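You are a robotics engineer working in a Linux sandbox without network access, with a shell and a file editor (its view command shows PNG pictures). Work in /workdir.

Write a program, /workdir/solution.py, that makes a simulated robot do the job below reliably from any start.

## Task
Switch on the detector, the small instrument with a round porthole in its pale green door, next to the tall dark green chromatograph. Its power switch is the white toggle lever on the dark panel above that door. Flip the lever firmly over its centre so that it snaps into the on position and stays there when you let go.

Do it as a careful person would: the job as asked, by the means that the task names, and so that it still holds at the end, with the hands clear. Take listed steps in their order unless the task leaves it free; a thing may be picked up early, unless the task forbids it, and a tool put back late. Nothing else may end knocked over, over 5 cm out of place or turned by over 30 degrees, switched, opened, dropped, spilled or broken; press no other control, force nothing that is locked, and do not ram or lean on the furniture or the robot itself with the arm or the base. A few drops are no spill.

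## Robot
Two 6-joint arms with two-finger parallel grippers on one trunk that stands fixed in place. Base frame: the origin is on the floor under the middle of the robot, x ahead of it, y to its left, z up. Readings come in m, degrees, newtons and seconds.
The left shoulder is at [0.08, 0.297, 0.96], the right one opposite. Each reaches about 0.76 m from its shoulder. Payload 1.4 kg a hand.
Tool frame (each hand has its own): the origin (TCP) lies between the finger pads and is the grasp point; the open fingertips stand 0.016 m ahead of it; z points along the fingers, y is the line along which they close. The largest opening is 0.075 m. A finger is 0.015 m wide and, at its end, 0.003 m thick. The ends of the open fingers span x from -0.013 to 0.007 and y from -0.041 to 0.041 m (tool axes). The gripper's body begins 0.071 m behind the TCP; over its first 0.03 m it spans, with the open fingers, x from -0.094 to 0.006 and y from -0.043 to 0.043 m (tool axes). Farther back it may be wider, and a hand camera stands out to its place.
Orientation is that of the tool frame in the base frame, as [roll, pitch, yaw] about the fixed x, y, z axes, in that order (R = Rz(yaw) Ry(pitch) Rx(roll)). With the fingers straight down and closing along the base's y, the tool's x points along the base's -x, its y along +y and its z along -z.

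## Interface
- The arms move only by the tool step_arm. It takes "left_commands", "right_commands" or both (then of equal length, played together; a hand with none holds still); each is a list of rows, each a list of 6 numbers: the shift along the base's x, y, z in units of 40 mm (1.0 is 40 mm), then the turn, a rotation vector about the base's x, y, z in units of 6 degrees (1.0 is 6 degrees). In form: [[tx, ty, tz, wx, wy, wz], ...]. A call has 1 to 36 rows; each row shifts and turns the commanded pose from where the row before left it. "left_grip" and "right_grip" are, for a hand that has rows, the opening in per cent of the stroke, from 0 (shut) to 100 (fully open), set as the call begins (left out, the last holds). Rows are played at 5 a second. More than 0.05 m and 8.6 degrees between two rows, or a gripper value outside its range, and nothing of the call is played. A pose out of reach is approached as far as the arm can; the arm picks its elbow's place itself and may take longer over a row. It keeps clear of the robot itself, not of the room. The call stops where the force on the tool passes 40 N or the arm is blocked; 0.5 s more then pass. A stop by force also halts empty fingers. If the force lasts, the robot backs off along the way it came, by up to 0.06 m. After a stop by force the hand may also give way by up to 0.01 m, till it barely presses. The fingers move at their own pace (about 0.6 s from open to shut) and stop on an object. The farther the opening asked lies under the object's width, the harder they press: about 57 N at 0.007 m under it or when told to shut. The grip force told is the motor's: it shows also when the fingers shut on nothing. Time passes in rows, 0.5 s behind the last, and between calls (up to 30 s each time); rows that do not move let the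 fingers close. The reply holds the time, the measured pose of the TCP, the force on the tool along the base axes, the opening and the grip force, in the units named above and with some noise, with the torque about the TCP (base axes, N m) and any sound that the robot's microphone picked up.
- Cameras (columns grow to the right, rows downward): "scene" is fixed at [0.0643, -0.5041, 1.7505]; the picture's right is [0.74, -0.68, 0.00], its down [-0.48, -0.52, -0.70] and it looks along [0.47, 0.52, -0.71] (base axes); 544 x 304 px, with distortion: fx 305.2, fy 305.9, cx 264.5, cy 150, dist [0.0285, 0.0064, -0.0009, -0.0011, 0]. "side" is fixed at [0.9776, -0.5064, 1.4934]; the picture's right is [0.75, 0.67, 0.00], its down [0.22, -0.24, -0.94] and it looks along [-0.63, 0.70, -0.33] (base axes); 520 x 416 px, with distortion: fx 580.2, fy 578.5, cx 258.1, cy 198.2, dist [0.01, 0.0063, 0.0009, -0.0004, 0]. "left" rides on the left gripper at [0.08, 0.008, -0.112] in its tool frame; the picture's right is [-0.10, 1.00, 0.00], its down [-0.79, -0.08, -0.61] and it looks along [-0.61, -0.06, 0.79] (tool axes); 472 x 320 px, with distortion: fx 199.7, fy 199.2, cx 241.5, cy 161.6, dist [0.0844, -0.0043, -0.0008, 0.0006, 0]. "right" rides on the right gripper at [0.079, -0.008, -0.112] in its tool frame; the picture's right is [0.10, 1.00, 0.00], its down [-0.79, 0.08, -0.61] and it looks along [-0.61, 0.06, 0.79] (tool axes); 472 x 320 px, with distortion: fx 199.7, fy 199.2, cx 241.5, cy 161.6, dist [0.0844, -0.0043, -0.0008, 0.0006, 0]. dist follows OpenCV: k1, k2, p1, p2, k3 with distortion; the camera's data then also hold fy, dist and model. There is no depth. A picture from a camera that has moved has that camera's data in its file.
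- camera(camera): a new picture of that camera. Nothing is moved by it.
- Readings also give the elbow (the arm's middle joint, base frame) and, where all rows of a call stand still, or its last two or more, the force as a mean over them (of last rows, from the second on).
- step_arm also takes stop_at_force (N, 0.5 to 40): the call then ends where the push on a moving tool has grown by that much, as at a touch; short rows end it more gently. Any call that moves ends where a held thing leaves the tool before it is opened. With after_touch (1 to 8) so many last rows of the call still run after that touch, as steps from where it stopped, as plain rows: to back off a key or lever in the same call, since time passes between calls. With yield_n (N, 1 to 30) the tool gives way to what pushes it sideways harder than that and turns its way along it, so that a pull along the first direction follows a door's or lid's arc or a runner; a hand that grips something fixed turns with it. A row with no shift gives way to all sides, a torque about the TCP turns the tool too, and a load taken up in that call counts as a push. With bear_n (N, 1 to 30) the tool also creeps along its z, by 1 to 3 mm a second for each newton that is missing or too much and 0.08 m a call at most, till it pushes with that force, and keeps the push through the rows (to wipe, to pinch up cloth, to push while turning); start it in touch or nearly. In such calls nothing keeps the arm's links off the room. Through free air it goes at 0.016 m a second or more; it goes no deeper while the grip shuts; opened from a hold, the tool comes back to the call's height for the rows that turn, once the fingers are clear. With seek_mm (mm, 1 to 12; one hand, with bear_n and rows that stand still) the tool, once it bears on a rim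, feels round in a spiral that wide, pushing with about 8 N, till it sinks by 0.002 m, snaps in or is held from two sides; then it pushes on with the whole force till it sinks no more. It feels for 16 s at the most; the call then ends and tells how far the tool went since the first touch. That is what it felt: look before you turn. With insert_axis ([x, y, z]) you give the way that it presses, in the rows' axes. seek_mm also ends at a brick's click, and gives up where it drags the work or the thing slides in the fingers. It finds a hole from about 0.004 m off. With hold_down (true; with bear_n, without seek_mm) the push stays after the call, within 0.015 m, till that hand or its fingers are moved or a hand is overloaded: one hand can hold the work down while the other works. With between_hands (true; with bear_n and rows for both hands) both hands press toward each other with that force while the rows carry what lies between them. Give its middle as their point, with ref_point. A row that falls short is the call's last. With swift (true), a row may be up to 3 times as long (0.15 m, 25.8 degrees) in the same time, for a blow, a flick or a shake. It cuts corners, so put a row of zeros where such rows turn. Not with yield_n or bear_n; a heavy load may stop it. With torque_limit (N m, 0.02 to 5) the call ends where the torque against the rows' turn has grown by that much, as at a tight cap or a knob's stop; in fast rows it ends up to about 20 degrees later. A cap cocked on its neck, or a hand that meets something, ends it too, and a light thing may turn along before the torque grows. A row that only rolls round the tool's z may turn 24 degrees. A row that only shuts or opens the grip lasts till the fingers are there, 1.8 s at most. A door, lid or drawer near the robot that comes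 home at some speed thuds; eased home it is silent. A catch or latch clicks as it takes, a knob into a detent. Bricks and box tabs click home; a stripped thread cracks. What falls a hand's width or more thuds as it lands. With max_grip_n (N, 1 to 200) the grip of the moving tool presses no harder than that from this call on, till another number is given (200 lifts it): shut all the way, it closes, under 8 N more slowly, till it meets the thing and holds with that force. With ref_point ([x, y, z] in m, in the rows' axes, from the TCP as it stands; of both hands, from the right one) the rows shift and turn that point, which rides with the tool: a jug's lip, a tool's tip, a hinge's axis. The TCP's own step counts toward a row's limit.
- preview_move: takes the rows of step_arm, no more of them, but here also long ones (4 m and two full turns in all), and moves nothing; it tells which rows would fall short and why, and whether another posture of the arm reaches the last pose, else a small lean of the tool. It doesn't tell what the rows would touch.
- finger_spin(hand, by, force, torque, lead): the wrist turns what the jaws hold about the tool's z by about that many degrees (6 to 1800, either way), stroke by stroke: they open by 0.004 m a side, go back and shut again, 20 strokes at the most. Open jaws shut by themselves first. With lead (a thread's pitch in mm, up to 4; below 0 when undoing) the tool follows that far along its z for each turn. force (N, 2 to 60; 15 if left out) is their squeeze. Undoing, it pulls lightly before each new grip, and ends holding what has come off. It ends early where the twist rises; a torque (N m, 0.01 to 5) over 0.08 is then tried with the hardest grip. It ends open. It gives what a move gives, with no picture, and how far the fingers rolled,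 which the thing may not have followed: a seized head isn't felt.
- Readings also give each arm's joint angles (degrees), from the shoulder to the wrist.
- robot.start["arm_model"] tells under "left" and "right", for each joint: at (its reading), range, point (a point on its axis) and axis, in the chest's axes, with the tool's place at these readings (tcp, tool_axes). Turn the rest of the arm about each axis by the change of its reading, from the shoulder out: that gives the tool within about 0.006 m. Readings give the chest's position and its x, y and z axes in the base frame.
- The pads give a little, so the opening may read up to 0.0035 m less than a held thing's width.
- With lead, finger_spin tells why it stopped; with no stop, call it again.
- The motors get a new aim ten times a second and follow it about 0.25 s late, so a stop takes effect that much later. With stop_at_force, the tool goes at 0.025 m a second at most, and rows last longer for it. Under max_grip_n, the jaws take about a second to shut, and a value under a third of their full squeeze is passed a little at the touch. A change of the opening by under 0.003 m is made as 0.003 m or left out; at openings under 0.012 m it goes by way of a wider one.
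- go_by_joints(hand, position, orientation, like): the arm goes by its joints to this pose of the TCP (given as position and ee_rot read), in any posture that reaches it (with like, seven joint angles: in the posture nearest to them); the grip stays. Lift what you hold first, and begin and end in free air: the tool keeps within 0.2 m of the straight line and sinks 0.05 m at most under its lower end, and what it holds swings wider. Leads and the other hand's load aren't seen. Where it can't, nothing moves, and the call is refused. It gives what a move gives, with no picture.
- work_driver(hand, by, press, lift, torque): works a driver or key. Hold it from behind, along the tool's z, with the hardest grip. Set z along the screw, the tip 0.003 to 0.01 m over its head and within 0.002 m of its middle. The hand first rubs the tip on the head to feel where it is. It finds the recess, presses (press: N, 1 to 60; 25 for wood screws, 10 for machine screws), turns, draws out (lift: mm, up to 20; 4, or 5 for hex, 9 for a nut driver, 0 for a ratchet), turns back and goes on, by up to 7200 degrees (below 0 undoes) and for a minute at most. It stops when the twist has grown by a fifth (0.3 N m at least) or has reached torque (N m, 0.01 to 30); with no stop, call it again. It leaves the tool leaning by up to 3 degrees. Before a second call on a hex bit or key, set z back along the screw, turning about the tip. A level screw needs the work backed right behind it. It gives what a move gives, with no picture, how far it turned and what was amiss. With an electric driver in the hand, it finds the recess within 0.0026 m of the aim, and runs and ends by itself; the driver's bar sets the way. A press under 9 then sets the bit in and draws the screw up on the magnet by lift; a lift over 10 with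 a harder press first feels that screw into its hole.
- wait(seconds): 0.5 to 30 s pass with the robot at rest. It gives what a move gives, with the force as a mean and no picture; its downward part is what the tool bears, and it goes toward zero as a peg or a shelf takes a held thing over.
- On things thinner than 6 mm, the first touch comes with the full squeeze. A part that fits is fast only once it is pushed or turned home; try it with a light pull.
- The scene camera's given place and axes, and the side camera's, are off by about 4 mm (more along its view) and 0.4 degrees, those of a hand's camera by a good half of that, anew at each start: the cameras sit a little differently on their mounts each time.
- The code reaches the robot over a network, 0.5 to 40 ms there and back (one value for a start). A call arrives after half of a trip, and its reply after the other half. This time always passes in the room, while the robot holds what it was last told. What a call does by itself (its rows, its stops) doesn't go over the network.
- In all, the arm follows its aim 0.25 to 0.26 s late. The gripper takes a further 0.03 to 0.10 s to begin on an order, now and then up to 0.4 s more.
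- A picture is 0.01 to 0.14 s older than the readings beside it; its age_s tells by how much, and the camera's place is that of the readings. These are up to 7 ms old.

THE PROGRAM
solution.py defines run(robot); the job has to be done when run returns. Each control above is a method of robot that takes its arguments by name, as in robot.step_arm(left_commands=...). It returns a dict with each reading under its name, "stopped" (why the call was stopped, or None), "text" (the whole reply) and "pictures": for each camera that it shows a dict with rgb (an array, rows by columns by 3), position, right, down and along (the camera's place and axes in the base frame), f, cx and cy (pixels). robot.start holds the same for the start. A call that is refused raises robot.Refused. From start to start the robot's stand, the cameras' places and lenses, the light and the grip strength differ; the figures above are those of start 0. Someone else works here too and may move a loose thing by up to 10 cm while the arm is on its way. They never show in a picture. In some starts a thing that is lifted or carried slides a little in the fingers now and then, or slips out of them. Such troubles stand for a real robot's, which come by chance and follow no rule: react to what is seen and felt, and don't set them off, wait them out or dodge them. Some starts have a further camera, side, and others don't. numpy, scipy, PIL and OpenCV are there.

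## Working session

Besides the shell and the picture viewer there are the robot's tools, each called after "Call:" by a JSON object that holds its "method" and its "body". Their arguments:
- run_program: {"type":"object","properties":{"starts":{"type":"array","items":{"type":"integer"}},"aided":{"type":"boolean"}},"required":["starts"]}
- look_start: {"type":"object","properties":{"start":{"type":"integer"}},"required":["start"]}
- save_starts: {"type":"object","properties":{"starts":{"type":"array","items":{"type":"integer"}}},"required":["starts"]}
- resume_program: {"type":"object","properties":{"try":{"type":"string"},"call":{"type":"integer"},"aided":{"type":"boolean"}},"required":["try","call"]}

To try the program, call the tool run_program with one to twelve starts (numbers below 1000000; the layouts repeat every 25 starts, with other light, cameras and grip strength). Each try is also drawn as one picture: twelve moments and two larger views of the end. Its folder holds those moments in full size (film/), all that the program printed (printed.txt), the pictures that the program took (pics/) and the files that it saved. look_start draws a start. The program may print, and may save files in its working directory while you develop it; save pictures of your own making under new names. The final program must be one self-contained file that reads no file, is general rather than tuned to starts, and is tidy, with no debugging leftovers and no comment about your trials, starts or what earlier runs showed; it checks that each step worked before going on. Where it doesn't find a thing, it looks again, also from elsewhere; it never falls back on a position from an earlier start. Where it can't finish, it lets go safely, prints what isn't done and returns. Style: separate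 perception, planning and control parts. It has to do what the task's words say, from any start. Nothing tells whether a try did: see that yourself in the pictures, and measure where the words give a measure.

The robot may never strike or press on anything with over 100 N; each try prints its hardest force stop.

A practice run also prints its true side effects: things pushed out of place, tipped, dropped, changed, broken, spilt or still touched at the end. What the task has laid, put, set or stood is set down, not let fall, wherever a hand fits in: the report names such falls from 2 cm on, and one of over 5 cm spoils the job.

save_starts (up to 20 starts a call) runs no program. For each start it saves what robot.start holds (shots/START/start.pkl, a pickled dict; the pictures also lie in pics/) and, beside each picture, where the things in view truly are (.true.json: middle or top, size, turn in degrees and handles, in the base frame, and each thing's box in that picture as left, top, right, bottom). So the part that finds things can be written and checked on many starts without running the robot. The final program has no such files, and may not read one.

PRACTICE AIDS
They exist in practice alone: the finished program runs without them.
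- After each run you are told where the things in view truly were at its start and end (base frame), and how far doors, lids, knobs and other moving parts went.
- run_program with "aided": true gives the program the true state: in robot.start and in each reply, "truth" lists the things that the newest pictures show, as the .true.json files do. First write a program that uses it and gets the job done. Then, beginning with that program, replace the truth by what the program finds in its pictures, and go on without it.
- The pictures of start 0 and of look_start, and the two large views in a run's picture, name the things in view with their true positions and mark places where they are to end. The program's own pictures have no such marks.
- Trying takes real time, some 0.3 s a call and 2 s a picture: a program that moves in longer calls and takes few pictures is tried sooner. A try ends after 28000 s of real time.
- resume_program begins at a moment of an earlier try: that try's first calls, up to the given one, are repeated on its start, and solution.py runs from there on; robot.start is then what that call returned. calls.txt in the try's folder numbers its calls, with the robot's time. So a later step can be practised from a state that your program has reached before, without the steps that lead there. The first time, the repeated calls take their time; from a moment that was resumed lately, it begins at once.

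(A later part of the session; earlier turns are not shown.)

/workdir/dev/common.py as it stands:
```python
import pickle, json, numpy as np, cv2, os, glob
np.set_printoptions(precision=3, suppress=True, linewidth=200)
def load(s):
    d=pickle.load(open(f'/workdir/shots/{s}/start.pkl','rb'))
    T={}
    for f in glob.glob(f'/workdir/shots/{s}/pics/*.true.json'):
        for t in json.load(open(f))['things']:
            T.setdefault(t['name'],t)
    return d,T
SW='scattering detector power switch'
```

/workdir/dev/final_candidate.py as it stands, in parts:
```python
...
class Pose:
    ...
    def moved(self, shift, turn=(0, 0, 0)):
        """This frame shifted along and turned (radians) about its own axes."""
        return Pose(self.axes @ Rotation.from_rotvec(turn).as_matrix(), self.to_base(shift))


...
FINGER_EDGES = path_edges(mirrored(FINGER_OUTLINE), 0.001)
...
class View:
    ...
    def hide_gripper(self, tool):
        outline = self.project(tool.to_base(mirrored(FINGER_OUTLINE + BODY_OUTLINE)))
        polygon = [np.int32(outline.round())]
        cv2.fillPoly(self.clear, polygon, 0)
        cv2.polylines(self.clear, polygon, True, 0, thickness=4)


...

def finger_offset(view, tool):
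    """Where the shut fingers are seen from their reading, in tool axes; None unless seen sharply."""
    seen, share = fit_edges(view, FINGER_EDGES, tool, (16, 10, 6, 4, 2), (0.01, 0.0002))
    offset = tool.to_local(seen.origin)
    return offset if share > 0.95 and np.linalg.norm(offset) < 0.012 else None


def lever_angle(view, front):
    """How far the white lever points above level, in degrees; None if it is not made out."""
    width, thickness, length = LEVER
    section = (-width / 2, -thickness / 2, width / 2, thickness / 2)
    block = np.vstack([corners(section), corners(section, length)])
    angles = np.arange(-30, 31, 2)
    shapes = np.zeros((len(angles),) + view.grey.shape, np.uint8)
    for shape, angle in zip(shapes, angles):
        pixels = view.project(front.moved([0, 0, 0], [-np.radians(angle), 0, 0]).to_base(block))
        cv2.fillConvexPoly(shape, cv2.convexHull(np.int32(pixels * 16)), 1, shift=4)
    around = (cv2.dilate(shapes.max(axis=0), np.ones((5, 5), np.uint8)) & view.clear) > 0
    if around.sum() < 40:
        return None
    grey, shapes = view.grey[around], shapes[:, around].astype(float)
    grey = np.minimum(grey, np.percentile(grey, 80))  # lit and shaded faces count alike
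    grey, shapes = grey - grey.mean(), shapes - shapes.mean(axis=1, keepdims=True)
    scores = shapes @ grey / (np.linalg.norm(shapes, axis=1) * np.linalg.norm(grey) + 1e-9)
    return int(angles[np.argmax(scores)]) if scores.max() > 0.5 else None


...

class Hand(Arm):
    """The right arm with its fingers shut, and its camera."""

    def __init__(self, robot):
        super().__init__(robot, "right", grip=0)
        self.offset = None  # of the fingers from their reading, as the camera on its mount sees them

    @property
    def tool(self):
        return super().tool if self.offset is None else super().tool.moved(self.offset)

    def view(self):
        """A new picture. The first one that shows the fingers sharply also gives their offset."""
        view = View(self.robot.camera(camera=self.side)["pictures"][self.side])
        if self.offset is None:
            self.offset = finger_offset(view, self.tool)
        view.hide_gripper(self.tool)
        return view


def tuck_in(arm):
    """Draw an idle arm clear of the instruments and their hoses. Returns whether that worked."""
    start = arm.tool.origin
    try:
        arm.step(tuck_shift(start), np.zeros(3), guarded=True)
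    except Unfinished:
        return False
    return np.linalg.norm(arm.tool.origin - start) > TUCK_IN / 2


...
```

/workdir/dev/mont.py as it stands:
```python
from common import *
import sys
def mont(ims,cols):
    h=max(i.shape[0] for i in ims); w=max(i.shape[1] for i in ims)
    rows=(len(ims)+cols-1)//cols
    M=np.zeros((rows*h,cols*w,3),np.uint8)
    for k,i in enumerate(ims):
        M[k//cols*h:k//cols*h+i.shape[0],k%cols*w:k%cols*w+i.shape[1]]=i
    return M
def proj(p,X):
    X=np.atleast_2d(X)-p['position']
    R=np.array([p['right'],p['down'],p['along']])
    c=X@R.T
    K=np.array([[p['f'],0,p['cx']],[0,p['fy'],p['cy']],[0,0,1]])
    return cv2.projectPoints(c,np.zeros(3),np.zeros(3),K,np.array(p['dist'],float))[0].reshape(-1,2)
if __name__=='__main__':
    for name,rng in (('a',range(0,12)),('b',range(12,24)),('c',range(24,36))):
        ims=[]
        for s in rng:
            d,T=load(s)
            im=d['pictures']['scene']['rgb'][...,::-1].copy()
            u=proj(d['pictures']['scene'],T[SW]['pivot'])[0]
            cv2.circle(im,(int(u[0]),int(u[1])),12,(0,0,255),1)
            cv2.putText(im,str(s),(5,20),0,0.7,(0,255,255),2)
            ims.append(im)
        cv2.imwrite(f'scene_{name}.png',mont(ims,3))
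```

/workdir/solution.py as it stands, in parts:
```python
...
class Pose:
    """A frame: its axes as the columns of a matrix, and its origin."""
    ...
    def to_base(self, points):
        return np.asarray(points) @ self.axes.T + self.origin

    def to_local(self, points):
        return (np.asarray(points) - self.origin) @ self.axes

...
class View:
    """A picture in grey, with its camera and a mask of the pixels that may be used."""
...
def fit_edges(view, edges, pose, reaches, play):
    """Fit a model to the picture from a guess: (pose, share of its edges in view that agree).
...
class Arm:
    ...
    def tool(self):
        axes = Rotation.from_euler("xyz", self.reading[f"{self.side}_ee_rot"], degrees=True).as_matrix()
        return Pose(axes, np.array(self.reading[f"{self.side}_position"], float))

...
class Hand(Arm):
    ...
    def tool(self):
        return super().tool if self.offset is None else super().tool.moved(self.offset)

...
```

View /workdir/runs/012_start999912/film.png

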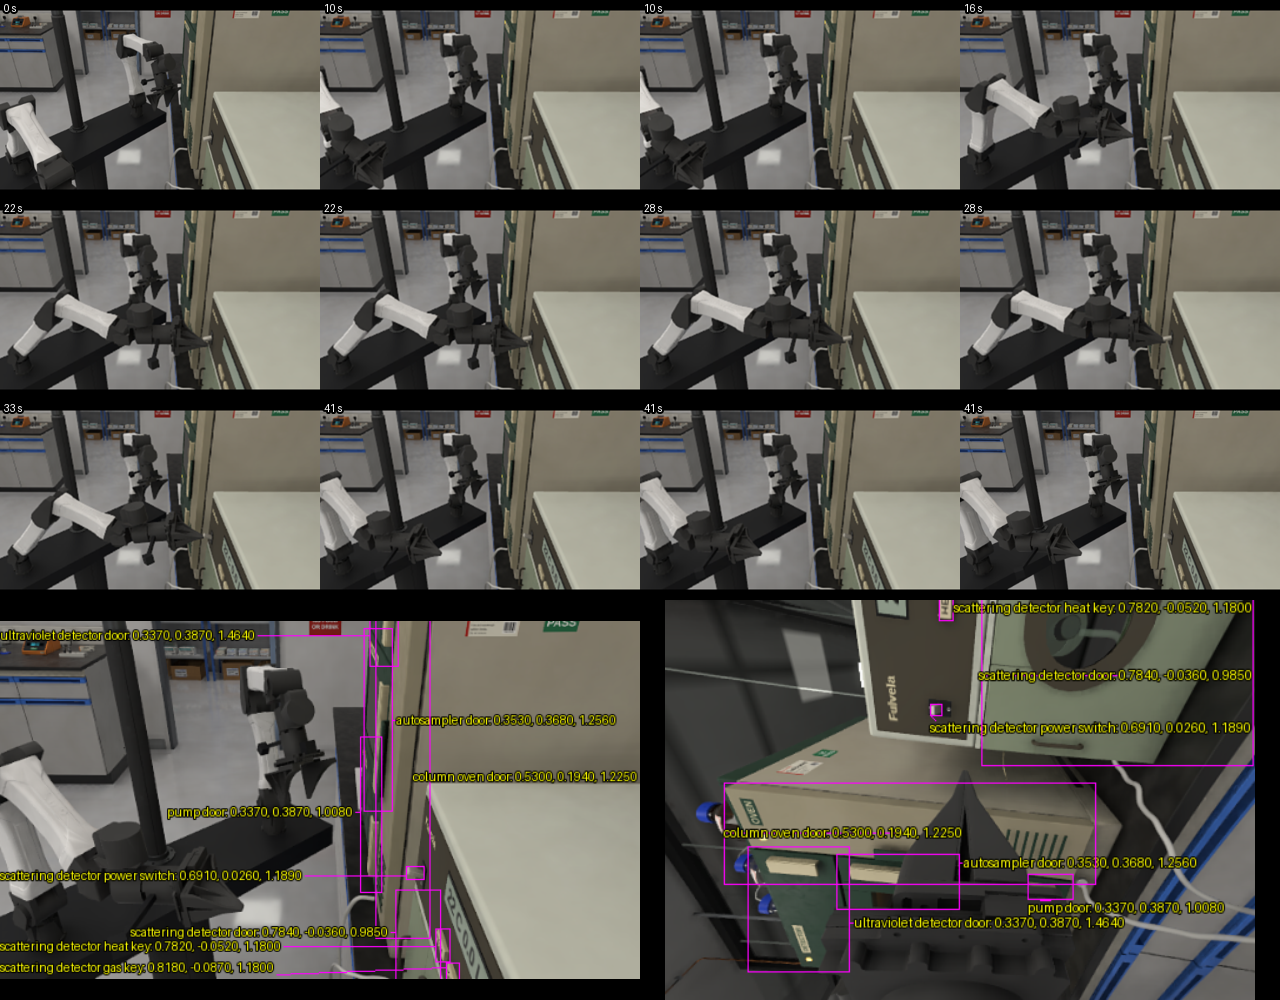

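```bash
cd /workdir/dev; python3 - <<'E'
import sys; sys.path.insert(0,'/workdir')
from common import *
import solution as S
from scipy.spatial.transform import Rotation
d,_=load(0)
def pic(f):
    j=json.load(open(f[:-4]+'.json')); j=dict(j); j['rgb']=cv2.imread(f)[...,::-1].copy(); return j
t0=S.Pose(Rotation.from_euler('xyz',d['right_ee_rot'],degrees=True).as_matrix(),np.array(d['right_position']))
c0=S.View(d['pictures']['right']).pose
rel=S.Pose(c0.axes.T@t0.axes,c0.to_local(t0.origin))
rec=[]
for r in sorted(glob.glob('/workdir/runs/01[12]_*')):
    fs=sorted(glob.glob(r+'/pics/*_right.png'))
    res=[]
    for f in fs[1:]:
        v=S.View(pic(f)); tool=S.Pose(v.pose.axes@rel.axes,v.pose.to_base(rel.origin))
        seen,sh=S.fit_edges(v,S.FINGER_EDGES,tool,(16,10,6,4,2),(0.01,0.0002))
        res.append((sh,tool.to_local(seen.origin)*1000))
    ref=res[2][1]
    for i,(sh,o) in enumerate(res):
        if i!=2: rec.append((i,sh,*(o-ref)))
rec=np.array(rec)
for lo,hi in ((0,.6),(.6,.7),(.7,.8),(.8,.85),(.85,.9),(.9,.95),(.95,1.01)):
    m=(rec[:,1]>=lo)&(rec[:,1]<hi)
    if m.any(): print(lo,hi,m.sum(),'max err mm',np.abs(rec[m,2:]).max(0),'rms',np.sqrt((rec[m,2:]**2).mean(0)))
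for i in range(5):
    m=rec[:,0]==i
    if m.any(): print('pic',i,'share',rec[m,1].min().round(2),rec[m,1].max().round(2),np.abs(rec[m,2:]).max(0))
E
```

```text
0 0.6 112 max err mm [42.291  5.108 67.894] rms [5.023 0.822 8.104]
0.6 0.7 12 max err mm [5.52  1.089 7.366] rms [2.392 0.382 2.869]
0.7 0.8 12 max err mm [0.349 0.128 0.643] rms [0.203 0.076 0.305]
0.8 0.85 8 max err mm [0.092 0.09  0.16 ] rms [0.062 0.075 0.093]
0.85 0.9 25 max err mm [2.05  0.23  3.368] rms [0.565 0.093 0.909]
0.9 0.95 27 max err mm [2.575 0.279 4.064] rms [0.968 0.118 1.566]
0.95 1.01 23 max err mm [0.257 0.133 0.442] rms [0.137 0.08  0.223]
pic 0 share 0.34 0.71 [42.291  5.108 67.894]
pic 1 share 0.86 0.93 [2.575 0.279 4.064]
pic 3 share 0.77 0.99 [0.286 0.133 0.413]
pic 4 share 0.63 0.94 [0.39  0.131 0.608]
```

```bash
cd /workdir; python3 - <<'E'
s=open('solution.py').read()
old=s[s.index('def finger_offset'):s.index('def lever_angle')]
new='''def finger_offset(view, tool):
    """Where the shut fingers are seen from their reading: (shift in tool axes, share that agrees)."""
    seen, share = fit_edges(view, FINGER_EDGES, tool, (16, 10, 6, 4, 2), (0.01, 0.0002))
    offset = tool.to_local(seen.origin)
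    return offset, share if np.linalg.norm(offset) < 0.012 else 0.0


'''
s=s.replace(old,new)
old=s[s.index('class Hand(Arm):'):s.index('def tuck_in')]
new='''class Hand(Arm):
    """The right arm with its fingers shut, and its camera."""

    def __init__(self, robot):
        super().__init__(robot, "right", grip=0)
        self.offset = np.zeros(3)  # of the fingers from their reading, as the camera on its mount sees them
        self.offset_share = 0.8  # a fit of the fingers has to agree better than this to be taken

    @property
    def tool(self):
        return super().tool.moved(self.offset)

    def view(self):
        """A new picture. The one that shows the fingers best also gives their offset."""
        view = View(self.robot.camera(camera=self.side)["pictures"][self.side])
        offset, share = finger_offset(view, super().tool)
        if share > self.offset_share:
            self.offset, self.offset_share = offset, share
        view.hide_gripper(self.tool)
        return view


'''
s=s.replace(old,new)
open('solution.py','w').write(s)
E
python3 -c "import solution"; diff dev/final_candidate.py solution.py; cp solution.py dev/final2.py
```

```text
265c265
<     """Where the shut fingers are seen from their reading, in tool axes; None unless seen sharply."""
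---
>     """Where the shut fingers are seen from their reading: (shift in tool axes, share that agrees)."""
268c268
<     return offset if share > 0.95 and np.linalg.norm(offset) < 0.012 else None
---
>     return offset, share if np.linalg.norm(offset) < 0.012 else 0.0
406c406,407
<         self.offset = None  # of the fingers from their reading, as the camera on its mount sees them
---
>         self.offset = np.zeros(3)  # of the fingers from their reading, as the camera on its mount sees them
>         self.offset_share = 0.8  # a fit of the fingers has to agree better than this to be taken
410c411
<         return super().tool if self.offset is None else super().tool.moved(self.offset)
---
>         return super().tool.moved(self.offset)
413c414
<         """A new picture. The first one that shows the fingers sharply also gives their offset."""
---
>         """A new picture. The one that shows the fingers best also gives their offset."""
415,416c416,418
<         if self.offset is None:
<             self.offset = finger_offset(view, self.tool)
---
>         offset, share = finger_offset(view, super().tool)
>         if share > self.offset_share:
>             self.offset, self.offset_share = offset, share
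```

Call:
{"method": "run_program", "body": {"starts": [5007,17700,26101,39903,48804,71118,93306,204410,318823,507712,666617,801202]}}

```text
start 5007: the program ran to its end; ended at 41 s after 28 calls; force stops 0; side effects: none; picture: runs/013_start5007/film.png
truly, at the start (base frame, m): scattering detector power switch middle [0.62, 0.097, 1.181], turned to -0.0 degrees (shut 0.0, open 36.0); detector drain hose middle [0.476, 0.197, 0.706]; chromatograph drain hose middle [0.358, 0.247, 0.633]; pump door middle [0.266, 0.458, 1.008], turned to -0.0 degrees (shut 0.0, open 110.0); instrument bench fourth drawer middle [0.558, 0.356, 0.692], slid to 0.0 (shut 0.0, open 0.38); column oven door middle [0.459, 0.264, 1.225], turned to -0.0 degrees (shut 0.0, open 95.0); autosampler door middle [0.283, 0.439, 1.256], turned to 0.0 degrees (shut 0.0, open 110.0)
truly, at the end (base frame, m): scattering detector power switch middle [0.62, 0.097, 1.189], turned to 36.0 degrees (shut 0.0, open 36.0); pump door middle [0.266, 0.458, 1.008], turned to -0.0 degrees (shut 0.0, open 110.0); chromatograph drain hose middle [0.356, 0.246, 0.635]; detector drain hose middle [0.476, 0.197, 0.706]; scattering detector heat key middle [0.712, 0.019, 1.18], slid to -0.0 (shut 0.0, open 0.002); scattering detector gas key middle [0.747, -0.017, 1.18], slid to -0.0 (shut 0.0, open 0.002); scattering detector door middle [0.713, 0.035, 0.985], turned to 0.0 degrees (shut 0.0, open 100.0); scattering detector zero key middle [0.782, -0.052, 1.18], slid to -0.0 (shut 0.0, open 0.002); column oven door middle [0.459, 0.264, 1.225], turned to -0.0 degrees (shut 0.0, open 95.0); instrument bench fourth drawer middle [0.558, 0.356, 0.692], slid to 0.0 (shut 0.0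, open 0.38); autosampler door middle [0.283, 0.439, 1.256], turned to 0.0 degrees (shut 0.0, open 110.0)
truly, parts that move: scattering detector power switch turns from 0 (shut) to 36 (open) degrees: -0 at the start, -0 to 36 on the way, 36 at the end; pump door turns from 0 (shut) to 110 (open) degrees: -0 at the start, -0 to -0 on the way, -0 at the end; instrument bench fourth drawer slides from 0 (shut) to 380 (open) mm: 0 at the start, 0 to 0 on the way, 0 at the end; column oven door turns from 0 (shut) to 95 (open) degrees: -0 at the start, -0 to -0 on the way, -0 at the end; autosampler door turns from 0 (shut) to 110 (open) degrees: 0 at the start, 0 to 0 on the way, 0 at the end; scattering detector gas key slides from 0 (shut) to 2 (open) mm: -0 at the start, -0 to -0 on the way, -0 at the end; scattering detector heat key slides from 0 (shut) to 2 (open) mm: -0 at the start, -0 to -0 on the way, -0 at the end; scattering detector zero key slides from 0 (shut) to 2 (open) mm: -0 at the start, -0 to -0 on the way, -0 at the end
The detector is switched on.

start 17700: the program ran to its end; ended at 38 s after 24 calls; force stops 0; side effects: none; picture: runs/013_start17700/film.png
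truly, at the start (base frame, m): scattering detector power switch middle [0.691, 0.026, 1.181], turned to -0.0 degrees (shut 0.0, open 36.0); pump door middle [0.337, 0.387, 1.008], turned to 0.0 degrees (shut 0.0, open 110.0); autosampler door middle [0.353, 0.368, 1.256], turned to 0.0 degrees (shut 0.0, open 110.0); column oven door middle [0.53, 0.194, 1.225], turned to 0.0 degrees (shut 0.0, open 95.0); chromatograph drain hose middle [0.426, 0.175, 0.636]; detector drain hose middle [0.546, 0.127, 0.706]
truly, at the end (base frame, m): scattering detector power switch middle [0.691, 0.026, 1.189], turned to 36.0 degrees (shut 0.0, open 36.0); pump door middle [0.337, 0.387, 1.008], turned to 0.0 degrees (shut 0.0, open 110.0); autosampler door middle [0.353, 0.368, 1.256], turned to 0.0 degrees (shut 0.0, open 110.0); scattering detector heat key middle [0.782, -0.052, 1.18], slid to -0.0 (shut 0.0, open 0.002); scattering detector gas key middle [0.818, -0.087, 1.18], slid to -0.0 (shut 0.0, open 0.002); column oven door middle [0.53, 0.194, 1.225], turned to 0.0 degrees (shut 0.0, open 95.0); scattering detector zero key middle [0.853, -0.123, 1.18], slid to -0.0 (shut 0.0, open 0.002); scattering detector door middle [0.784, -0.036, 0.985], turned to 0.0 degrees (shut 0.0, open 100.0); ultraviolet detector door middle [0.337, 0.387, 1.464], turned to 0.0 degrees (shut 0.0, open 110.0)
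truly, parts that move: scattering detector power switch turns from 0 (shut) to 36 (open) degrees: -0 at the start, -0 to 36 on the way, 36 at the end; pump door turns from 0 (shut) to 110 (open) degrees: 0 at the start, 0 to 0 on the way, 0 at the end; autosampler door turns from 0 (shut) to 110 (open) degrees: 0 at the start, 0 to 0 on the way, 0 at the end; column oven door turns from 0 (shut) to 95 (open) degrees: 0 at the start, 0 to 0 on the way, 0 at the end; ultraviolet detector door turns from 0 (shut) to 110 (open) degrees: 0 at the start, 0 to 0 on the way, 0 at the end; scattering detector heat key slides from 0 (shut) to 2 (open) mm: -0 at the start, -0 to -0 on the way, -0 at the end; scattering detector gas key slides from 0 (shut) to 2 (open) mm: -0 at the start, -0 to -0 on the way, -0 at the end; scattering detector door turns from 0 (shut) to 100 (open) degrees: 0 at the start, 0 to 0 on the way, 0 at the end
The detector is switched on.

start 26101: the program ran to its end; ended at 39 s after 24 calls; force stops 0; side effects: none; picture: runs/013_start26101/film.png
truly, at the start (base frame, m): scattering detector power switch middle [0.62, 0.097, 1.181], turned to -0.0 degrees (shut 0.0, open 36.0); pump door middle [0.266, 0.458, 1.008], turned to 0.0 degrees (shut 0.0, open 110.0); column oven door middle [0.459, 0.264, 1.225], turned to 0.0 degrees (shut 0.0, open 95.0); autosampler door middle [0.283, 0.439, 1.256], turned to 0.0 degrees (shut 0.0, open 110.0); chromatograph power switch middle [0.177, 0.539, 0.885], turned to 36.0 degrees (shut 0.0, open 36.0); detector drain hose middle [0.476, 0.197, 0.706]; chromatograph drain hose middle [0.356, 0.246, 0.636]; instrument bench fourth drawer middle [0.558, 0.356, 0.692],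 slid to 0.0 (shut 0.0, open 0.38)
truly, at the end (base frame, m): scattering detector power switch middle [0.62, 0.097, 1.189], turned to 36.0 degrees (shut 0.0, open 36.0); column oven door middle [0.459, 0.264, 1.225], turned to 0.0 degrees (shut 0.0, open 95.0); pump door middle [0.266, 0.458, 1.008], turned to 0.0 degrees (shut 0.0, open 110.0); scattering detector heat key middle [0.712, 0.019, 1.18], slid to -0.0 (shut 0.0, open 0.002); autosampler door middle [0.283, 0.439, 1.256], turned to 0.0 degrees (shut 0.0, open 110.0); scattering detector gas key middle [0.747, -0.017, 1.18], slid to -0.0 (shut 0.0, open 0.002); scattering detector door middle [0.713, 0.035, 0.985], turned to 0.0 degrees (shut 0.0, open 100.0); scattering detector zero key middle [0.782, -0.052, 1.18], slid to -0.0 (shut 0.0, open 0.002); chromatograph power switch middle [0.177, 0.539, 0.885], turned to 36.0 degrees (shut 0.0, open 36.0); detector drain hose middle [0.476, 0.197, 0.706]
truly, parts that move: scattering detector power switch turns from 0 (shut) to 36 (open) degrees: -0 at the start, -0 to 36 on the way, 36 at the end; pump door turns from 0 (shut) to 110 (open) degrees: 0 at the start, 0 to 0 on the way, 0 at the end; column oven door turns from 0 (shut) to 95 (open) degrees: 0 at the start, 0 to 0 on the way, 0 at the end; autosampler door turns from 0 (shut) to 110 (open) degrees: 0 at the start, 0 to 0 on the way, 0 at the end; chromatograph power switch turns from 0 (shut) to 36 (open) degrees: 36 at the start, 36 to 36 on the way, 36 at the end; instrument bench fourth drawer slides from 0 (shut) to 380 (open) mm: 0 at the start, 0 to 0 on the way, 0 at the end; scattering detector gas key slides from 0 (shut) to 2 (open) mm: -0 at the start, -0 to -0 on the way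, -0 at the end; scattering detector heat key slides from 0 (shut) to 2 (open) mm: -0 at the start, -0 to -0 on the way, -0 at the end
The detector is switched on.

start 39903: the program ran to its end; ended at 38 s after 24 calls; force stops 0; side effects: none; picture: runs/013_start39903/film.png
truly, at the start (base frame, m): scattering detector power switch middle [0.691, 0.026, 1.181], turned to -0.0 degrees (shut 0.0, open 36.0); pump door middle [0.337, 0.387, 1.008], turned to 0.0 degrees (shut 0.0, open 110.0); autosampler door middle [0.353, 0.368, 1.256], turned to 0.0 degrees (shut 0.0, open 110.0); chromatograph power switch middle [0.248, 0.469, 0.885], turned to 36.0 degrees (shut 0.0, open 36.0); column oven door middle [0.53, 0.194, 1.225], turned to 0.0 degrees (shut 0.0, open 95.0); chromatograph drain hose middle [0.426, 0.175, 0.636]; detector drain hose middle [0.546, 0.127, 0.706]
truly, at the end (base frame, m): scattering detector power switch middle [0.691, 0.026, 1.189], turned to 36.0 degrees (shut 0.0, open 36.0); pump door middle [0.337, 0.387, 1.008], turned to 0.0 degrees (shut 0.0, open 110.0); autosampler door middle [0.353, 0.368, 1.256], turned to 0.0 degrees (shut 0.0, open 110.0); scattering detector heat key middle [0.782, -0.052, 1.18], slid to -0.0 (shut 0.0, open 0.002); scattering detector gas key middle [0.818, -0.087, 1.18], slid to -0.0 (shut 0.0, open 0.002); column oven door middle [0.53, 0.194, 1.225], turned to 0.0 degrees (shut 0.0, open 95.0); chromatograph power switch middle [0.248, 0.469, 0.885], turned to 36.0 degrees (shut 0.0, open 36.0); scattering detector door middle [0.784, -0.036, 0.985], turned to 0.0 degrees (shut 0.0, open 100.0); scattering detector zero key middle [0.853, -0.123, 1.18],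 slid to -0.0 (shut 0.0, open 0.002); ultraviolet detector door middle [0.337, 0.387, 1.464], turned to 0.0 degrees (shut 0.0, open 110.0)
truly, parts that move: scattering detector power switch turns from 0 (shut) to 36 (open) degrees: -0 at the start, -0 to 36 on the way, 36 at the end; pump door turns from 0 (shut) to 110 (open) degrees: 0 at the start, 0 to 0 on the way, 0 at the end; autosampler door turns from 0 (shut) to 110 (open) degrees: 0 at the start, 0 to 0 on the way, 0 at the end; chromatograph power switch turns from 0 (shut) to 36 (open) degrees: 36 at the start, 36 to 36 on the way, 36 at the end; column oven door turns from 0 (shut) to 95 (open) degrees: 0 at the start, 0 to 0 on the way, 0 at the end; ultraviolet detector door turns from 0 (shut) to 110 (open) degrees: 0 at the start, 0 to 0 on the way, 0 at the end; scattering detector heat key slides from 0 (shut) to 2 (open) mm: -0 at the start, -0 to -0 on the way, -0 at the end; scattering detector gas key slides from 0 (shut) to 2 (open) mm: -0 at the start, -0 to -0 on the way, -0 at the end
The detector is switched on.

start 48804: the program ran to its end; ended at 41 s after 26 calls; force stops 0; side effects: none; picture: runs/013_start48804/film.png
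truly, at the start (base frame, m): scattering detector power switch middle [0.62, 0.097, 1.181], turned to -0.0 degrees (shut 0.0, open 36.0); chromatograph drain hose middle [0.356, 0.246, 0.636]; detector drain hose middle [0.476, 0.197, 0.706]; pump door middle [0.266, 0.458, 1.008], turned to 0.0 degrees (shut 0.0, open 110.0); instrument bench fourth drawer middle [0.558, 0.356, 0.692], slid to 0.0 (shut 0.0, open 0.38); column oven door middle [0.459, 0.264, 1.225], turned to 0.0 degrees (shut 0.0, open 95.0); autosampler door middle [0.283, 0.439, 1.256], turned to 0.0 degrees (shut 0.0, open 110.0)
truly, at the end (base frame, m): scattering detector power switch middle [0.62, 0.097, 1.189], turned to 36.0 degrees (shut 0.0, open 36.0); pump door middle [0.266, 0.458, 1.008], turned to 0.0 degrees (shut 0.0, open 110.0); scattering detector heat key middle [0.712, 0.019, 1.18], slid to -0.0 (shut 0.0, open 0.002); chromatograph drain hose middle [0.356, 0.246, 0.636]; detector drain hose middle [0.476, 0.197, 0.706]; scattering detector gas key middle [0.747, -0.017, 1.18], slid to -0.0 (shut 0.0, open 0.002); scattering detector door middle [0.713, 0.035, 0.985], turned to 0.0 degrees (shut 0.0, open 100.0); scattering detector zero key middle [0.782, -0.052, 1.18], slid to -0.0 (shut 0.0, open 0.002); column oven door middle [0.459, 0.264, 1.225], turned to 0.0 degrees (shut 0.0, open 95.0); instrument bench fourth drawer middle [0.558, 0.356, 0.692], slid to 0.0 (shut 0.0, open 0.38); autosampler door middle [0.283, 0.439, 1.256], turned to 0.0 degrees (shut 0.0, open 110.0)
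truly, parts that move: scattering detector power switch turns from 0 (shut) to 36 (open) degrees: -0 at the start, -0 to 36 on the way, 36 at the end; pump door turns from 0 (shut) to 110 (open) degrees: 0 at the start, 0 to 0 on the way, 0 at the end; instrument bench fourth drawer slides from 0 (shut) to 380 (open) mm: 0 at the start, 0 to 0 on the way, 0 at the end; column oven door turns from 0 (shut) to 95 (open) degrees: 0 at the start, 0 to 0 on the way, 0 at the end; autosampler door turns from 0 (shut) to 110 (open) degrees: 0 at the start, 0 to 0 on the way, 0 at the end; scattering detector gas key slides from 0 (shut) to 2 (open) mm: -0 at the start, -0 to -0 on the way, -0 at the end; scattering detector heat key slides from 0 (shut) to 2 (open) mm: -0 at the start, -0 to -0 on the way, -0 at the end; scattering detector zero key slides from 0 (shut) to 2 (open) mm: -0 at the start, -0 to -0 on the way, -0 at the end
The detector is switched on.

start 71118: the program ran to its end; ended at 37 s after 24 calls; force stops 0; side effects: none; picture: runs/013_start71118/film.png
truly, at the start (base frame, m): scattering detector power switch middle [0.656, 0.062, 1.181], turned to -0.0 degrees (shut 0.0, open 36.0); pump door middle [0.301, 0.422, 1.008], turned to 0.0 degrees (shut 0.0, open 110.0); chromatograph drain hose middle [0.391, 0.211, 0.636]; detector drain hose middle [0.511, 0.162, 0.706]; instrument bench fourth drawer middle [0.593, 0.32, 0.692], slid to 0.0 (shut 0.0, open 0.38); column oven door middle [0.495, 0.229, 1.225], turned to 0.0 degrees (shut 0.0, open 95.0); autosampler door middle [0.318, 0.404, 1.256], turned to 0.0 degrees (shut 0.0, open 110.0); instrument bench third drawer middle [0.282, 0.632, 0.692], slid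 to 0.0 (shut 0.0, open 0.38)
truly, at the end (base frame, m): scattering detector power switch middle [0.656, 0.062, 1.189], turned to 36.0 degrees (shut 0.0, open 36.0); pump door middle [0.301, 0.422, 1.008], turned to 0.0 degrees (shut 0.0, open 110.0); scattering detector heat key middle [0.747, -0.017, 1.18], slid to -0.0 (shut 0.0, open 0.002); chromatograph drain hose middle [0.391, 0.211, 0.636]; scattering detector gas key middle [0.782, -0.052, 1.18], slid to -0.0 (shut 0.0, open 0.002); detector drain hose middle [0.511, 0.162, 0.706]; scattering detector door middle [0.748, -0.001, 0.985], turned to 0.0 degrees (shut 0.0, open 100.0); scattering detector zero key middle [0.818, -0.087, 1.18], slid to -0.0 (shut 0.0, open 0.002); column oven door middle [0.495, 0.229, 1.225], turned to 0.0 degrees (shut 0.0, open 95.0); autosampler door middle [0.318, 0.404, 1.256], turned to 0.0 degrees (shut 0.0, open 110.0); instrument bench fourth drawer middle [0.593, 0.32, 0.692], slid to 0.0 (shut 0.0, open 0.38)
truly, parts that move: scattering detector power switch turns from 0 (shut) to 36 (open) degrees: -0 at the start, -0 to 36 on the way, 36 at the end; pump door turns from 0 (shut) to 110 (open) degrees: 0 at the start, 0 to 0 on the way, 0 at the end; instrument bench fourth drawer slides from 0 (shut) to 380 (open) mm: 0 at the start, 0 to 0 on the way, 0 at the end; column oven door turns from 0 (shut) to 95 (open) degrees: 0 at the start, 0 to 0 on the way, 0 at the end; autosampler door turns from 0 (shut) to 110 (open) degrees: 0 at the start, 0 to 0 on the way, 0 at the end; instrument bench third drawer slides from 0 (shut) to 380 (open) mm: 0 at the start, 0 to 0 on the way, 0 at the end; scattering detector heat key slides from 0 (shut) to 2 (open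) mm: -0 at the start, -0 to -0 on the way, -0 at the end; scattering detector gas key slides from 0 (shut) to 2 (open) mm: -0 at the start, -0 to -0 on the way, -0 at the end
The detector is switched on.

start 93306: the program ran to its end; ended at 38 s after 24 calls; force stops 0; side effects: none; picture: runs/013_start93306/film.png
truly, at the start (base frame, m): scattering detector power switch middle [0.691, 0.026, 1.181], turned to -0.0 degrees (shut 0.0, open 36.0); pump door middle [0.337, 0.387, 1.008], turned to 0.0 degrees (shut 0.0, open 110.0); autosampler door middle [0.353, 0.368, 1.256], turned to 0.0 degrees (shut 0.0, open 110.0); chromatograph power switch middle [0.248, 0.469, 0.885], turned to 36.0 degrees (shut 0.0, open 36.0); column oven door middle [0.53, 0.194, 1.225], turned to 0.0 degrees (shut 0.0, open 95.0); chromatograph drain hose middle [0.426, 0.175, 0.636]; detector drain hose middle [0.546, 0.127, 0.706]
truly, at the end (base frame, m): scattering detector power switch middle [0.691, 0.026, 1.189], turned to 36.0 degrees (shut 0.0, open 36.0); pump door middle [0.337, 0.387, 1.008], turned to 0.0 degrees (shut 0.0, open 110.0); autosampler door middle [0.353, 0.368, 1.256], turned to 0.0 degrees (shut 0.0, open 110.0); scattering detector heat key middle [0.782, -0.052, 1.18], slid to -0.0 (shut 0.0, open 0.002); scattering detector gas key middle [0.818, -0.087, 1.18], slid to -0.0 (shut 0.0, open 0.002); column oven door middle [0.53, 0.194, 1.225], turned to 0.0 degrees (shut 0.0, open 95.0); scattering detector door middle [0.784, -0.036, 0.985], turned to 0.0 degrees (shut 0.0, open 100.0); chromatograph power switch middle [0.248, 0.469, 0.885], turned to 36.0 degrees (shut 0.0, open 36.0); scattering detector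 zero key middle [0.853, -0.123, 1.18], slid to -0.0 (shut 0.0, open 0.002); ultraviolet detector door middle [0.337, 0.387, 1.464], turned to 0.0 degrees (shut 0.0, open 110.0)
truly, parts that move: scattering detector power switch turns from 0 (shut) to 36 (open) degrees: -0 at the start, -0 to 36 on the way, 36 at the end; pump door turns from 0 (shut) to 110 (open) degrees: 0 at the start, 0 to 0 on the way, 0 at the end; autosampler door turns from 0 (shut) to 110 (open) degrees: 0 at the start, 0 to 0 on the way, 0 at the end; chromatograph power switch turns from 0 (shut) to 36 (open) degrees: 36 at the start, 36 to 36 on the way, 36 at the end; column oven door turns from 0 (shut) to 95 (open) degrees: 0 at the start, 0 to 0 on the way, 0 at the end; ultraviolet detector door turns from 0 (shut) to 110 (open) degrees: 0 at the start, 0 to 0 on the way, 0 at the end; scattering detector heat key slides from 0 (shut) to 2 (open) mm: -0 at the start, -0 to -0 on the way, -0 at the end; scattering detector door turns from 0 (shut) to 100 (open) degrees: 0 at the start, 0 to 0 on the way, 0 at the end
The detector is switched on.

start 204410: the program ran to its end; ended at 38 s after 24 calls; force stops 0; side effects: none; picture: runs/013_start204410/film.png
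truly, at the start (base frame, m): scattering detector power switch middle [0.62, 0.097, 1.181], turned to -0.0 degrees (shut 0.0, open 36.0); pump door middle [0.266, 0.458, 1.008], turned to 0.0 degrees (shut 0.0, open 110.0); column oven door middle [0.459, 0.264, 1.225], turned to 0.0 degrees (shut 0.0, open 95.0); autosampler door middle [0.283, 0.439, 1.256], turned to 0.0 degrees (shut 0.0, open 110.0); detector drain hose middle [0.476, 0.197, 0.706]; chromatograph drain hose middle [0.356, 0.246, 0.636]; instrument bench fourth drawer middle [0.558, 0.356, 0.692], slid to 0.0 (shut 0.0, open 0.38)
truly, at the end (base frame, m): scattering detector power switch middle [0.62, 0.097, 1.189], turned to 36.0 degrees (shut 0.0, open 36.0); pump door middle [0.266, 0.458, 1.008], turned to 0.0 degrees (shut 0.0, open 110.0); column oven door middle [0.459, 0.264, 1.225], turned to 0.0 degrees (shut 0.0, open 95.0); scattering detector heat key middle [0.712, 0.019, 1.18], slid to -0.0 (shut 0.0, open 0.002); autosampler door middle [0.283, 0.439, 1.256], turned to 0.0 degrees (shut 0.0, open 110.0); scattering detector gas key middle [0.747, -0.017, 1.18], slid to -0.0 (shut 0.0, open 0.002); scattering detector door middle [0.713, 0.035, 0.985], turned to 0.0 degrees (shut 0.0, open 100.0); scattering detector zero key middle [0.782, -0.052, 1.18], slid to -0.0 (shut 0.0, open 0.002); detector drain hose middle [0.476, 0.197, 0.706]
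truly, parts that move: scattering detector power switch turns from 0 (shut) to 36 (open) degrees: -0 at the start, -0 to 36 on the way, 36 at the end; pump door turns from 0 (shut) to 110 (open) degrees: 0 at the start, 0 to 0 on the way, 0 at the end; column oven door turns from 0 (shut) to 95 (open) degrees: 0 at the start, 0 to 0 on the way, 0 at the end; autosampler door turns from 0 (shut) to 110 (open) degrees: 0 at the start, 0 to 0 on the way, 0 at the end; instrument bench fourth drawer slides from 0 (shut) to 380 (open) mm: 0 at the start, 0 to 0 on the way, 0 at the end; scattering detector gas key slides from 0 (shut) to 2 (open) mm: -0 at the start, -0 to -0 on the way, -0 at the end; scattering detector heat key slides from 0 (shut) to 2 (open) mm: -0 at the start, -0 to -0 on the way, -0 at the end; scattering detector zero key slides from 0 (shut) to 2 (open) mm: -0 at the start, -0 to -0 on the way, -0 at the end
The detector is switched on.

start 318823: the program ran to its end; ended at 38 s after 24 calls; force stops 0; side effects: none; picture: runs/013_start318823/film.png
truly, at the start (base frame, m): scattering detector power switch middle [0.656, 0.062, 1.181], turned to -0.0 degrees (shut 0.0, open 36.0); pump door middle [0.301, 0.422, 1.008], turned to 0.0 degrees (shut 0.0, open 110.0); chromatograph drain hose middle [0.391, 0.211, 0.636]; detector drain hose middle [0.511, 0.162, 0.706]; instrument bench fourth drawer middle [0.593, 0.32, 0.692], slid to 0.0 (shut 0.0, open 0.38); column oven door middle [0.495, 0.229, 1.225], turned to 0.0 degrees (shut 0.0, open 95.0); autosampler door middle [0.318, 0.404, 1.256], turned to 0.0 degrees (shut 0.0, open 110.0); instrument bench third drawer middle [0.282, 0.632, 0.692], slid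 to 0.0 (shut 0.0, open 0.38)
truly, at the end (base frame, m): scattering detector power switch middle [0.656, 0.062, 1.189], turned to 36.0 degrees (shut 0.0, open 36.0); pump door middle [0.301, 0.422, 1.008], turned to 0.0 degrees (shut 0.0, open 110.0); scattering detector heat key middle [0.747, -0.017, 1.18], slid to -0.0 (shut 0.0, open 0.002); chromatograph drain hose middle [0.391, 0.211, 0.636]; scattering detector gas key middle [0.782, -0.052, 1.18], slid to -0.0 (shut 0.0, open 0.002); detector drain hose middle [0.511, 0.162, 0.706]; scattering detector zero key middle [0.818, -0.087, 1.18], slid to -0.0 (shut 0.0, open 0.002); scattering detector door middle [0.748, -0.001, 0.985], turned to 0.0 degrees (shut 0.0, open 100.0); column oven door middle [0.495, 0.229, 1.225], turned to 0.0 degrees (shut 0.0, open 95.0); autosampler door middle [0.318, 0.404, 1.256], turned to 0.0 degrees (shut 0.0, open 110.0); instrument bench fourth drawer middle [0.593, 0.32, 0.692], slid to 0.0 (shut 0.0, open 0.38)
truly, parts that move: scattering detector power switch turns from 0 (shut) to 36 (open) degrees: -0 at the start, -0 to 36 on the way, 36 at the end; pump door turns from 0 (shut) to 110 (open) degrees: 0 at the start, 0 to 0 on the way, 0 at the end; instrument bench fourth drawer slides from 0 (shut) to 380 (open) mm: 0 at the start, 0 to 0 on the way, 0 at the end; column oven door turns from 0 (shut) to 95 (open) degrees: 0 at the start, 0 to 0 on the way, 0 at the end; autosampler door turns from 0 (shut) to 110 (open) degrees: 0 at the start, 0 to 0 on the way, 0 at the end; instrument bench third drawer slides from 0 (shut) to 380 (open) mm: 0 at the start, 0 to 0 on the way, 0 at the end; scattering detector heat key slides from 0 (shut) to 2 (open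) mm: -0 at the start, -0 to -0 on the way, -0 at the end; scattering detector gas key slides from 0 (shut) to 2 (open) mm: -0 at the start, -0 to -0 on the way, -0 at the end
The detector is switched on.

start 507712: the program ran to its end; ended at 40 s after 28 calls; force stops 0; side effects: none; picture: runs/013_start507712/film.png
truly, at the start (base frame, m): scattering detector power switch middle [0.691, 0.026, 1.181], turned to -0.0 degrees (shut 0.0, open 36.0); pump door middle [0.337, 0.387, 1.008], turned to 0.0 degrees (shut 0.0, open 110.0); autosampler door middle [0.353, 0.368, 1.256], turned to 0.0 degrees (shut 0.0, open 110.0); column oven door middle [0.53, 0.194, 1.225], turned to 0.0 degrees (shut 0.0, open 95.0); chromatograph drain hose middle [0.426, 0.175, 0.636]; detector drain hose middle [0.546, 0.127, 0.706]
truly, at the end (base frame, m): scattering detector power switch middle [0.691, 0.026, 1.189], turned to 36.0 degrees (shut 0.0, open 36.0); pump door middle [0.337, 0.387, 1.008], turned to 0.0 degrees (shut 0.0, open 110.0); autosampler door middle [0.353, 0.368, 1.256], turned to 0.0 degrees (shut 0.0, open 110.0); scattering detector heat key middle [0.782, -0.052, 1.18], slid to -0.0 (shut 0.0, open 0.002); scattering detector gas key middle [0.818, -0.087, 1.18], slid to -0.0 (shut 0.0, open 0.002); column oven door middle [0.53, 0.194, 1.225], turned to 0.0 degrees (shut 0.0, open 95.0); scattering detector door middle [0.784, -0.036, 0.985], turned to 0.0 degrees (shut 0.0, open 100.0); scattering detector zero key middle [0.853, -0.123, 1.18], slid to -0.0 (shut 0.0, open 0.002); ultraviolet detector door middle [0.337, 0.387, 1.464], turned to 0.0 degrees (shut 0.0, open 110.0)
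truly, parts that move: scattering detector power switch turns from 0 (shut) to 36 (open) degrees: -0 at the start, -0 to 36 on the way, 36 at the end; pump door turns from 0 (shut) to 110 (open) degrees: 0 at the start, 0 to 0 on the way, 0 at the end; autosampler door turns from 0 (shut) to 110 (open) degrees: 0 at the start, 0 to 0 on the way, 0 at the end; column oven door turns from 0 (shut) to 95 (open) degrees: 0 at the start, 0 to 0 on the way, 0 at the end; ultraviolet detector door turns from 0 (shut) to 110 (open) degrees: 0 at the start, 0 to 0 on the way, 0 at the end; scattering detector heat key slides from 0 (shut) to 2 (open) mm: -0 at the start, -0 to -0 on the way, -0 at the end; scattering detector door turns from 0 (shut) to 100 (open) degrees: 0 at the start, 0 to 0 on the way, 0 at the end; scattering detector gas key slides from 0 (shut) to 2 (open) mm: -0 at the start, -0 to -0 on the way, -0 at the end
The detector is switched on.

start 666617: the program ran to its end; ended at 38 s after 24 calls; force stops 0; side effects: none; picture: runs/013_start666617/film.png
truly, at the start (base frame, m): scattering detector power switch middle [0.656, 0.062, 1.181], turned to -0.0 degrees (shut 0.0, open 36.0); pump door middle [0.301, 0.422, 1.008], turned to 0.0 degrees (shut 0.0, open 110.0); chromatograph drain hose middle [0.391, 0.211, 0.636]; detector drain hose middle [0.511, 0.162, 0.706]; instrument bench fourth drawer middle [0.593, 0.32, 0.692], slid to 0.0 (shut 0.0, open 0.38); column oven door middle [0.495, 0.229, 1.225], turned to 0.0 degrees (shut 0.0, open 95.0); autosampler door middle [0.318, 0.404, 1.256], turned to 0.0 degrees (shut 0.0, open 110.0); autosampler drawer middle [0.351, 0.565, 1.141], slid to 0.0 (shut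 0.0, open 0.17); instrument bench third drawer middle [0.282, 0.632, 0.692], slid to 0.0 (shut 0.0, open 0.38)
truly, at the end (base frame, m): scattering detector power switch middle [0.656, 0.062, 1.189], turned to 36.0 degrees (shut 0.0, open 36.0); pump door middle [0.301, 0.422, 1.008], turned to 0.0 degrees (shut 0.0, open 110.0); scattering detector heat key middle [0.747, -0.017, 1.18], slid to -0.0 (shut 0.0, open 0.002); chromatograph drain hose middle [0.391, 0.211, 0.636]; scattering detector gas key middle [0.782, -0.052, 1.18], slid to -0.0 (shut 0.0, open 0.002); detector drain hose middle [0.511, 0.162, 0.706]; scattering detector door middle [0.748, -0.001, 0.985], turned to 0.0 degrees (shut 0.0, open 100.0); scattering detector zero key middle [0.818, -0.087, 1.18], slid to -0.0 (shut 0.0, open 0.002); column oven door middle [0.495, 0.229, 1.225], turned to 0.0 degrees (shut 0.0, open 95.0); autosampler door middle [0.318, 0.404, 1.256], turned to 0.0 degrees (shut 0.0, open 110.0); instrument bench fourth drawer middle [0.593, 0.32, 0.692], slid to 0.0 (shut 0.0, open 0.38); autosampler drawer middle [0.351, 0.565, 1.141], slid to 0.0 (shut 0.0, open 0.17)
truly, parts that move: scattering detector power switch turns from 0 (shut) to 36 (open) degrees: -0 at the start, -0 to 36 on the way, 36 at the end; pump door turns from 0 (shut) to 110 (open) degrees: 0 at the start, 0 to 0 on the way, 0 at the end; instrument bench fourth drawer slides from 0 (shut) to 380 (open) mm: 0 at the start, 0 to 0 on the way, 0 at the end; column oven door turns from 0 (shut) to 95 (open) degrees: 0 at the start, 0 to 0 on the way, 0 at the end; autosampler door turns from 0 (shut) to 110 (open) degrees: 0 at the start, 0 to 0 on the way, 0 at the end; autosampler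 drawer slides from 0 (shut) to 170 (open) mm: 0 at the start, 0 to 0 on the way, 0 at the end; instrument bench third drawer slides from 0 (shut) to 380 (open) mm: 0 at the start, 0 to 0 on the way, 0 at the end; scattering detector heat key slides from 0 (shut) to 2 (open) mm: -0 at the start, -0 to -0 on the way, -0 at the end
The detector is switched on.

start 801202: the program ran to its end; ended at 38 s after 24 calls; force stops 0; side effects: none; picture: runs/013_start801202/film.png
truly, at the start (base frame, m): scattering detector power switch middle [0.656, 0.062, 1.181], turned to -0.0 degrees (shut 0.0, open 36.0); pump door middle [0.301, 0.422, 1.008], turned to 0.0 degrees (shut 0.0, open 110.0); autosampler door middle [0.318, 0.404, 1.256], turned to 0.0 degrees (shut 0.0, open 110.0); column oven door middle [0.495, 0.229, 1.225], turned to 0.0 degrees (shut 0.0, open 95.0); detector drain hose middle [0.511, 0.162, 0.706]; chromatograph drain hose middle [0.391, 0.211, 0.636]
truly, at the end (base frame, m): scattering detector power switch middle [0.656, 0.062, 1.189], turned to 36.0 degrees (shut 0.0, open 36.0); pump door middle [0.301, 0.422, 1.008], turned to 0.0 degrees (shut 0.0, open 110.0); autosampler door middle [0.318, 0.404, 1.256], turned to 0.0 degrees (shut 0.0, open 110.0); scattering detector heat key middle [0.747, -0.017, 1.18], slid to -0.0 (shut 0.0, open 0.002); column oven door middle [0.495, 0.229, 1.225], turned to 0.0 degrees (shut 0.0, open 95.0); scattering detector gas key middle [0.782, -0.052, 1.18], slid to -0.0 (shut 0.0, open 0.002); scattering detector door middle [0.748, -0.001, 0.985], turned to 0.0 degrees (shut 0.0, open 100.0); scattering detector zero key middle [0.818, -0.087, 1.18], slid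 to -0.0 (shut 0.0, open 0.002); ultraviolet detector door middle [0.301, 0.422, 1.464], turned to 0.0 degrees (shut 0.0, open 110.0)
truly, parts that move: scattering detector power switch turns from 0 (shut) to 36 (open) degrees: -0 at the start, -0 to 36 on the way, 36 at the end; pump door turns from 0 (shut) to 110 (open) degrees: 0 at the start, 0 to 0 on the way, 0 at the end; autosampler door turns from 0 (shut) to 110 (open) degrees: 0 at the start, 0 to 0 on the way, 0 at the end; column oven door turns from 0 (shut) to 95 (open) degrees: 0 at the start, 0 to 0 on the way, 0 at the end; scattering detector heat key slides from 0 (shut) to 2 (open) mm: -0 at the start, -0 to -0 on the way, -0 at the end; scattering detector gas key slides from 0 (shut) to 2 (open) mm: -0 at the start, -0 to -0 on the way, -0 at the end; scattering detector zero key slides from 0 (shut) to 2 (open) mm: -0 at the start, -0 to -0 on the way, -0 at the end; scattering detector door turns from 0 (shut) to 100 (open) degrees: 0 at the start, 0 to 0 on the way, 0 at the end
The detector is switched on.
```

```bash
cd /workdir/dev; cmp ../solution.py final2.py && echo same; cmp ../solution.py ../runs/013_start5007/solution.py && echo tested; grep -n "DEBUG\|open(\|imwrite\|truth" ../solution.py; cat ../runs/013_*/printed.txt | sort | uniq -c; python3 - <<'E'
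from common import *
from mont import mont
ims=[]
for r in sorted(glob.glob('/workdir/runs/013_*')):
    fs=sorted(glob.glob(r+'/pics/*_right.png'))
    im=np.hstack([cv2.resize(np.rot90(cv2.imread(f)[70:210,170:310],-1).copy(),None,fx=1.4,fy=1.4,interpolation=cv2.INTER_CUBIC) for f in (fs[4],fs[-1])])
    cv2.putText(im,r.split('start')[1]+' before | after',(5,20),0,0.5,(0,255,255),1); ims.append(im)
cv2.imwrite('final_m.png',mont(ims,3))
E
```

```text
same
tested
     12 The detector is switched on.
```

View /workdir/dev/final_m.png

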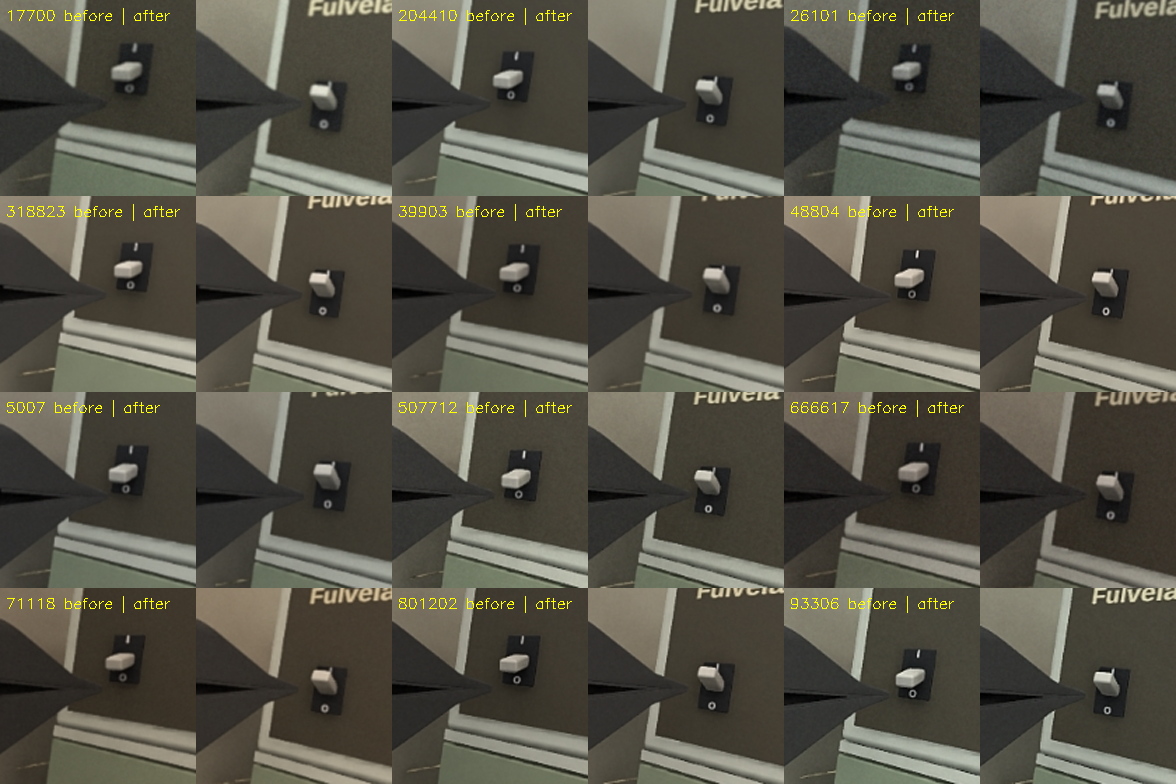

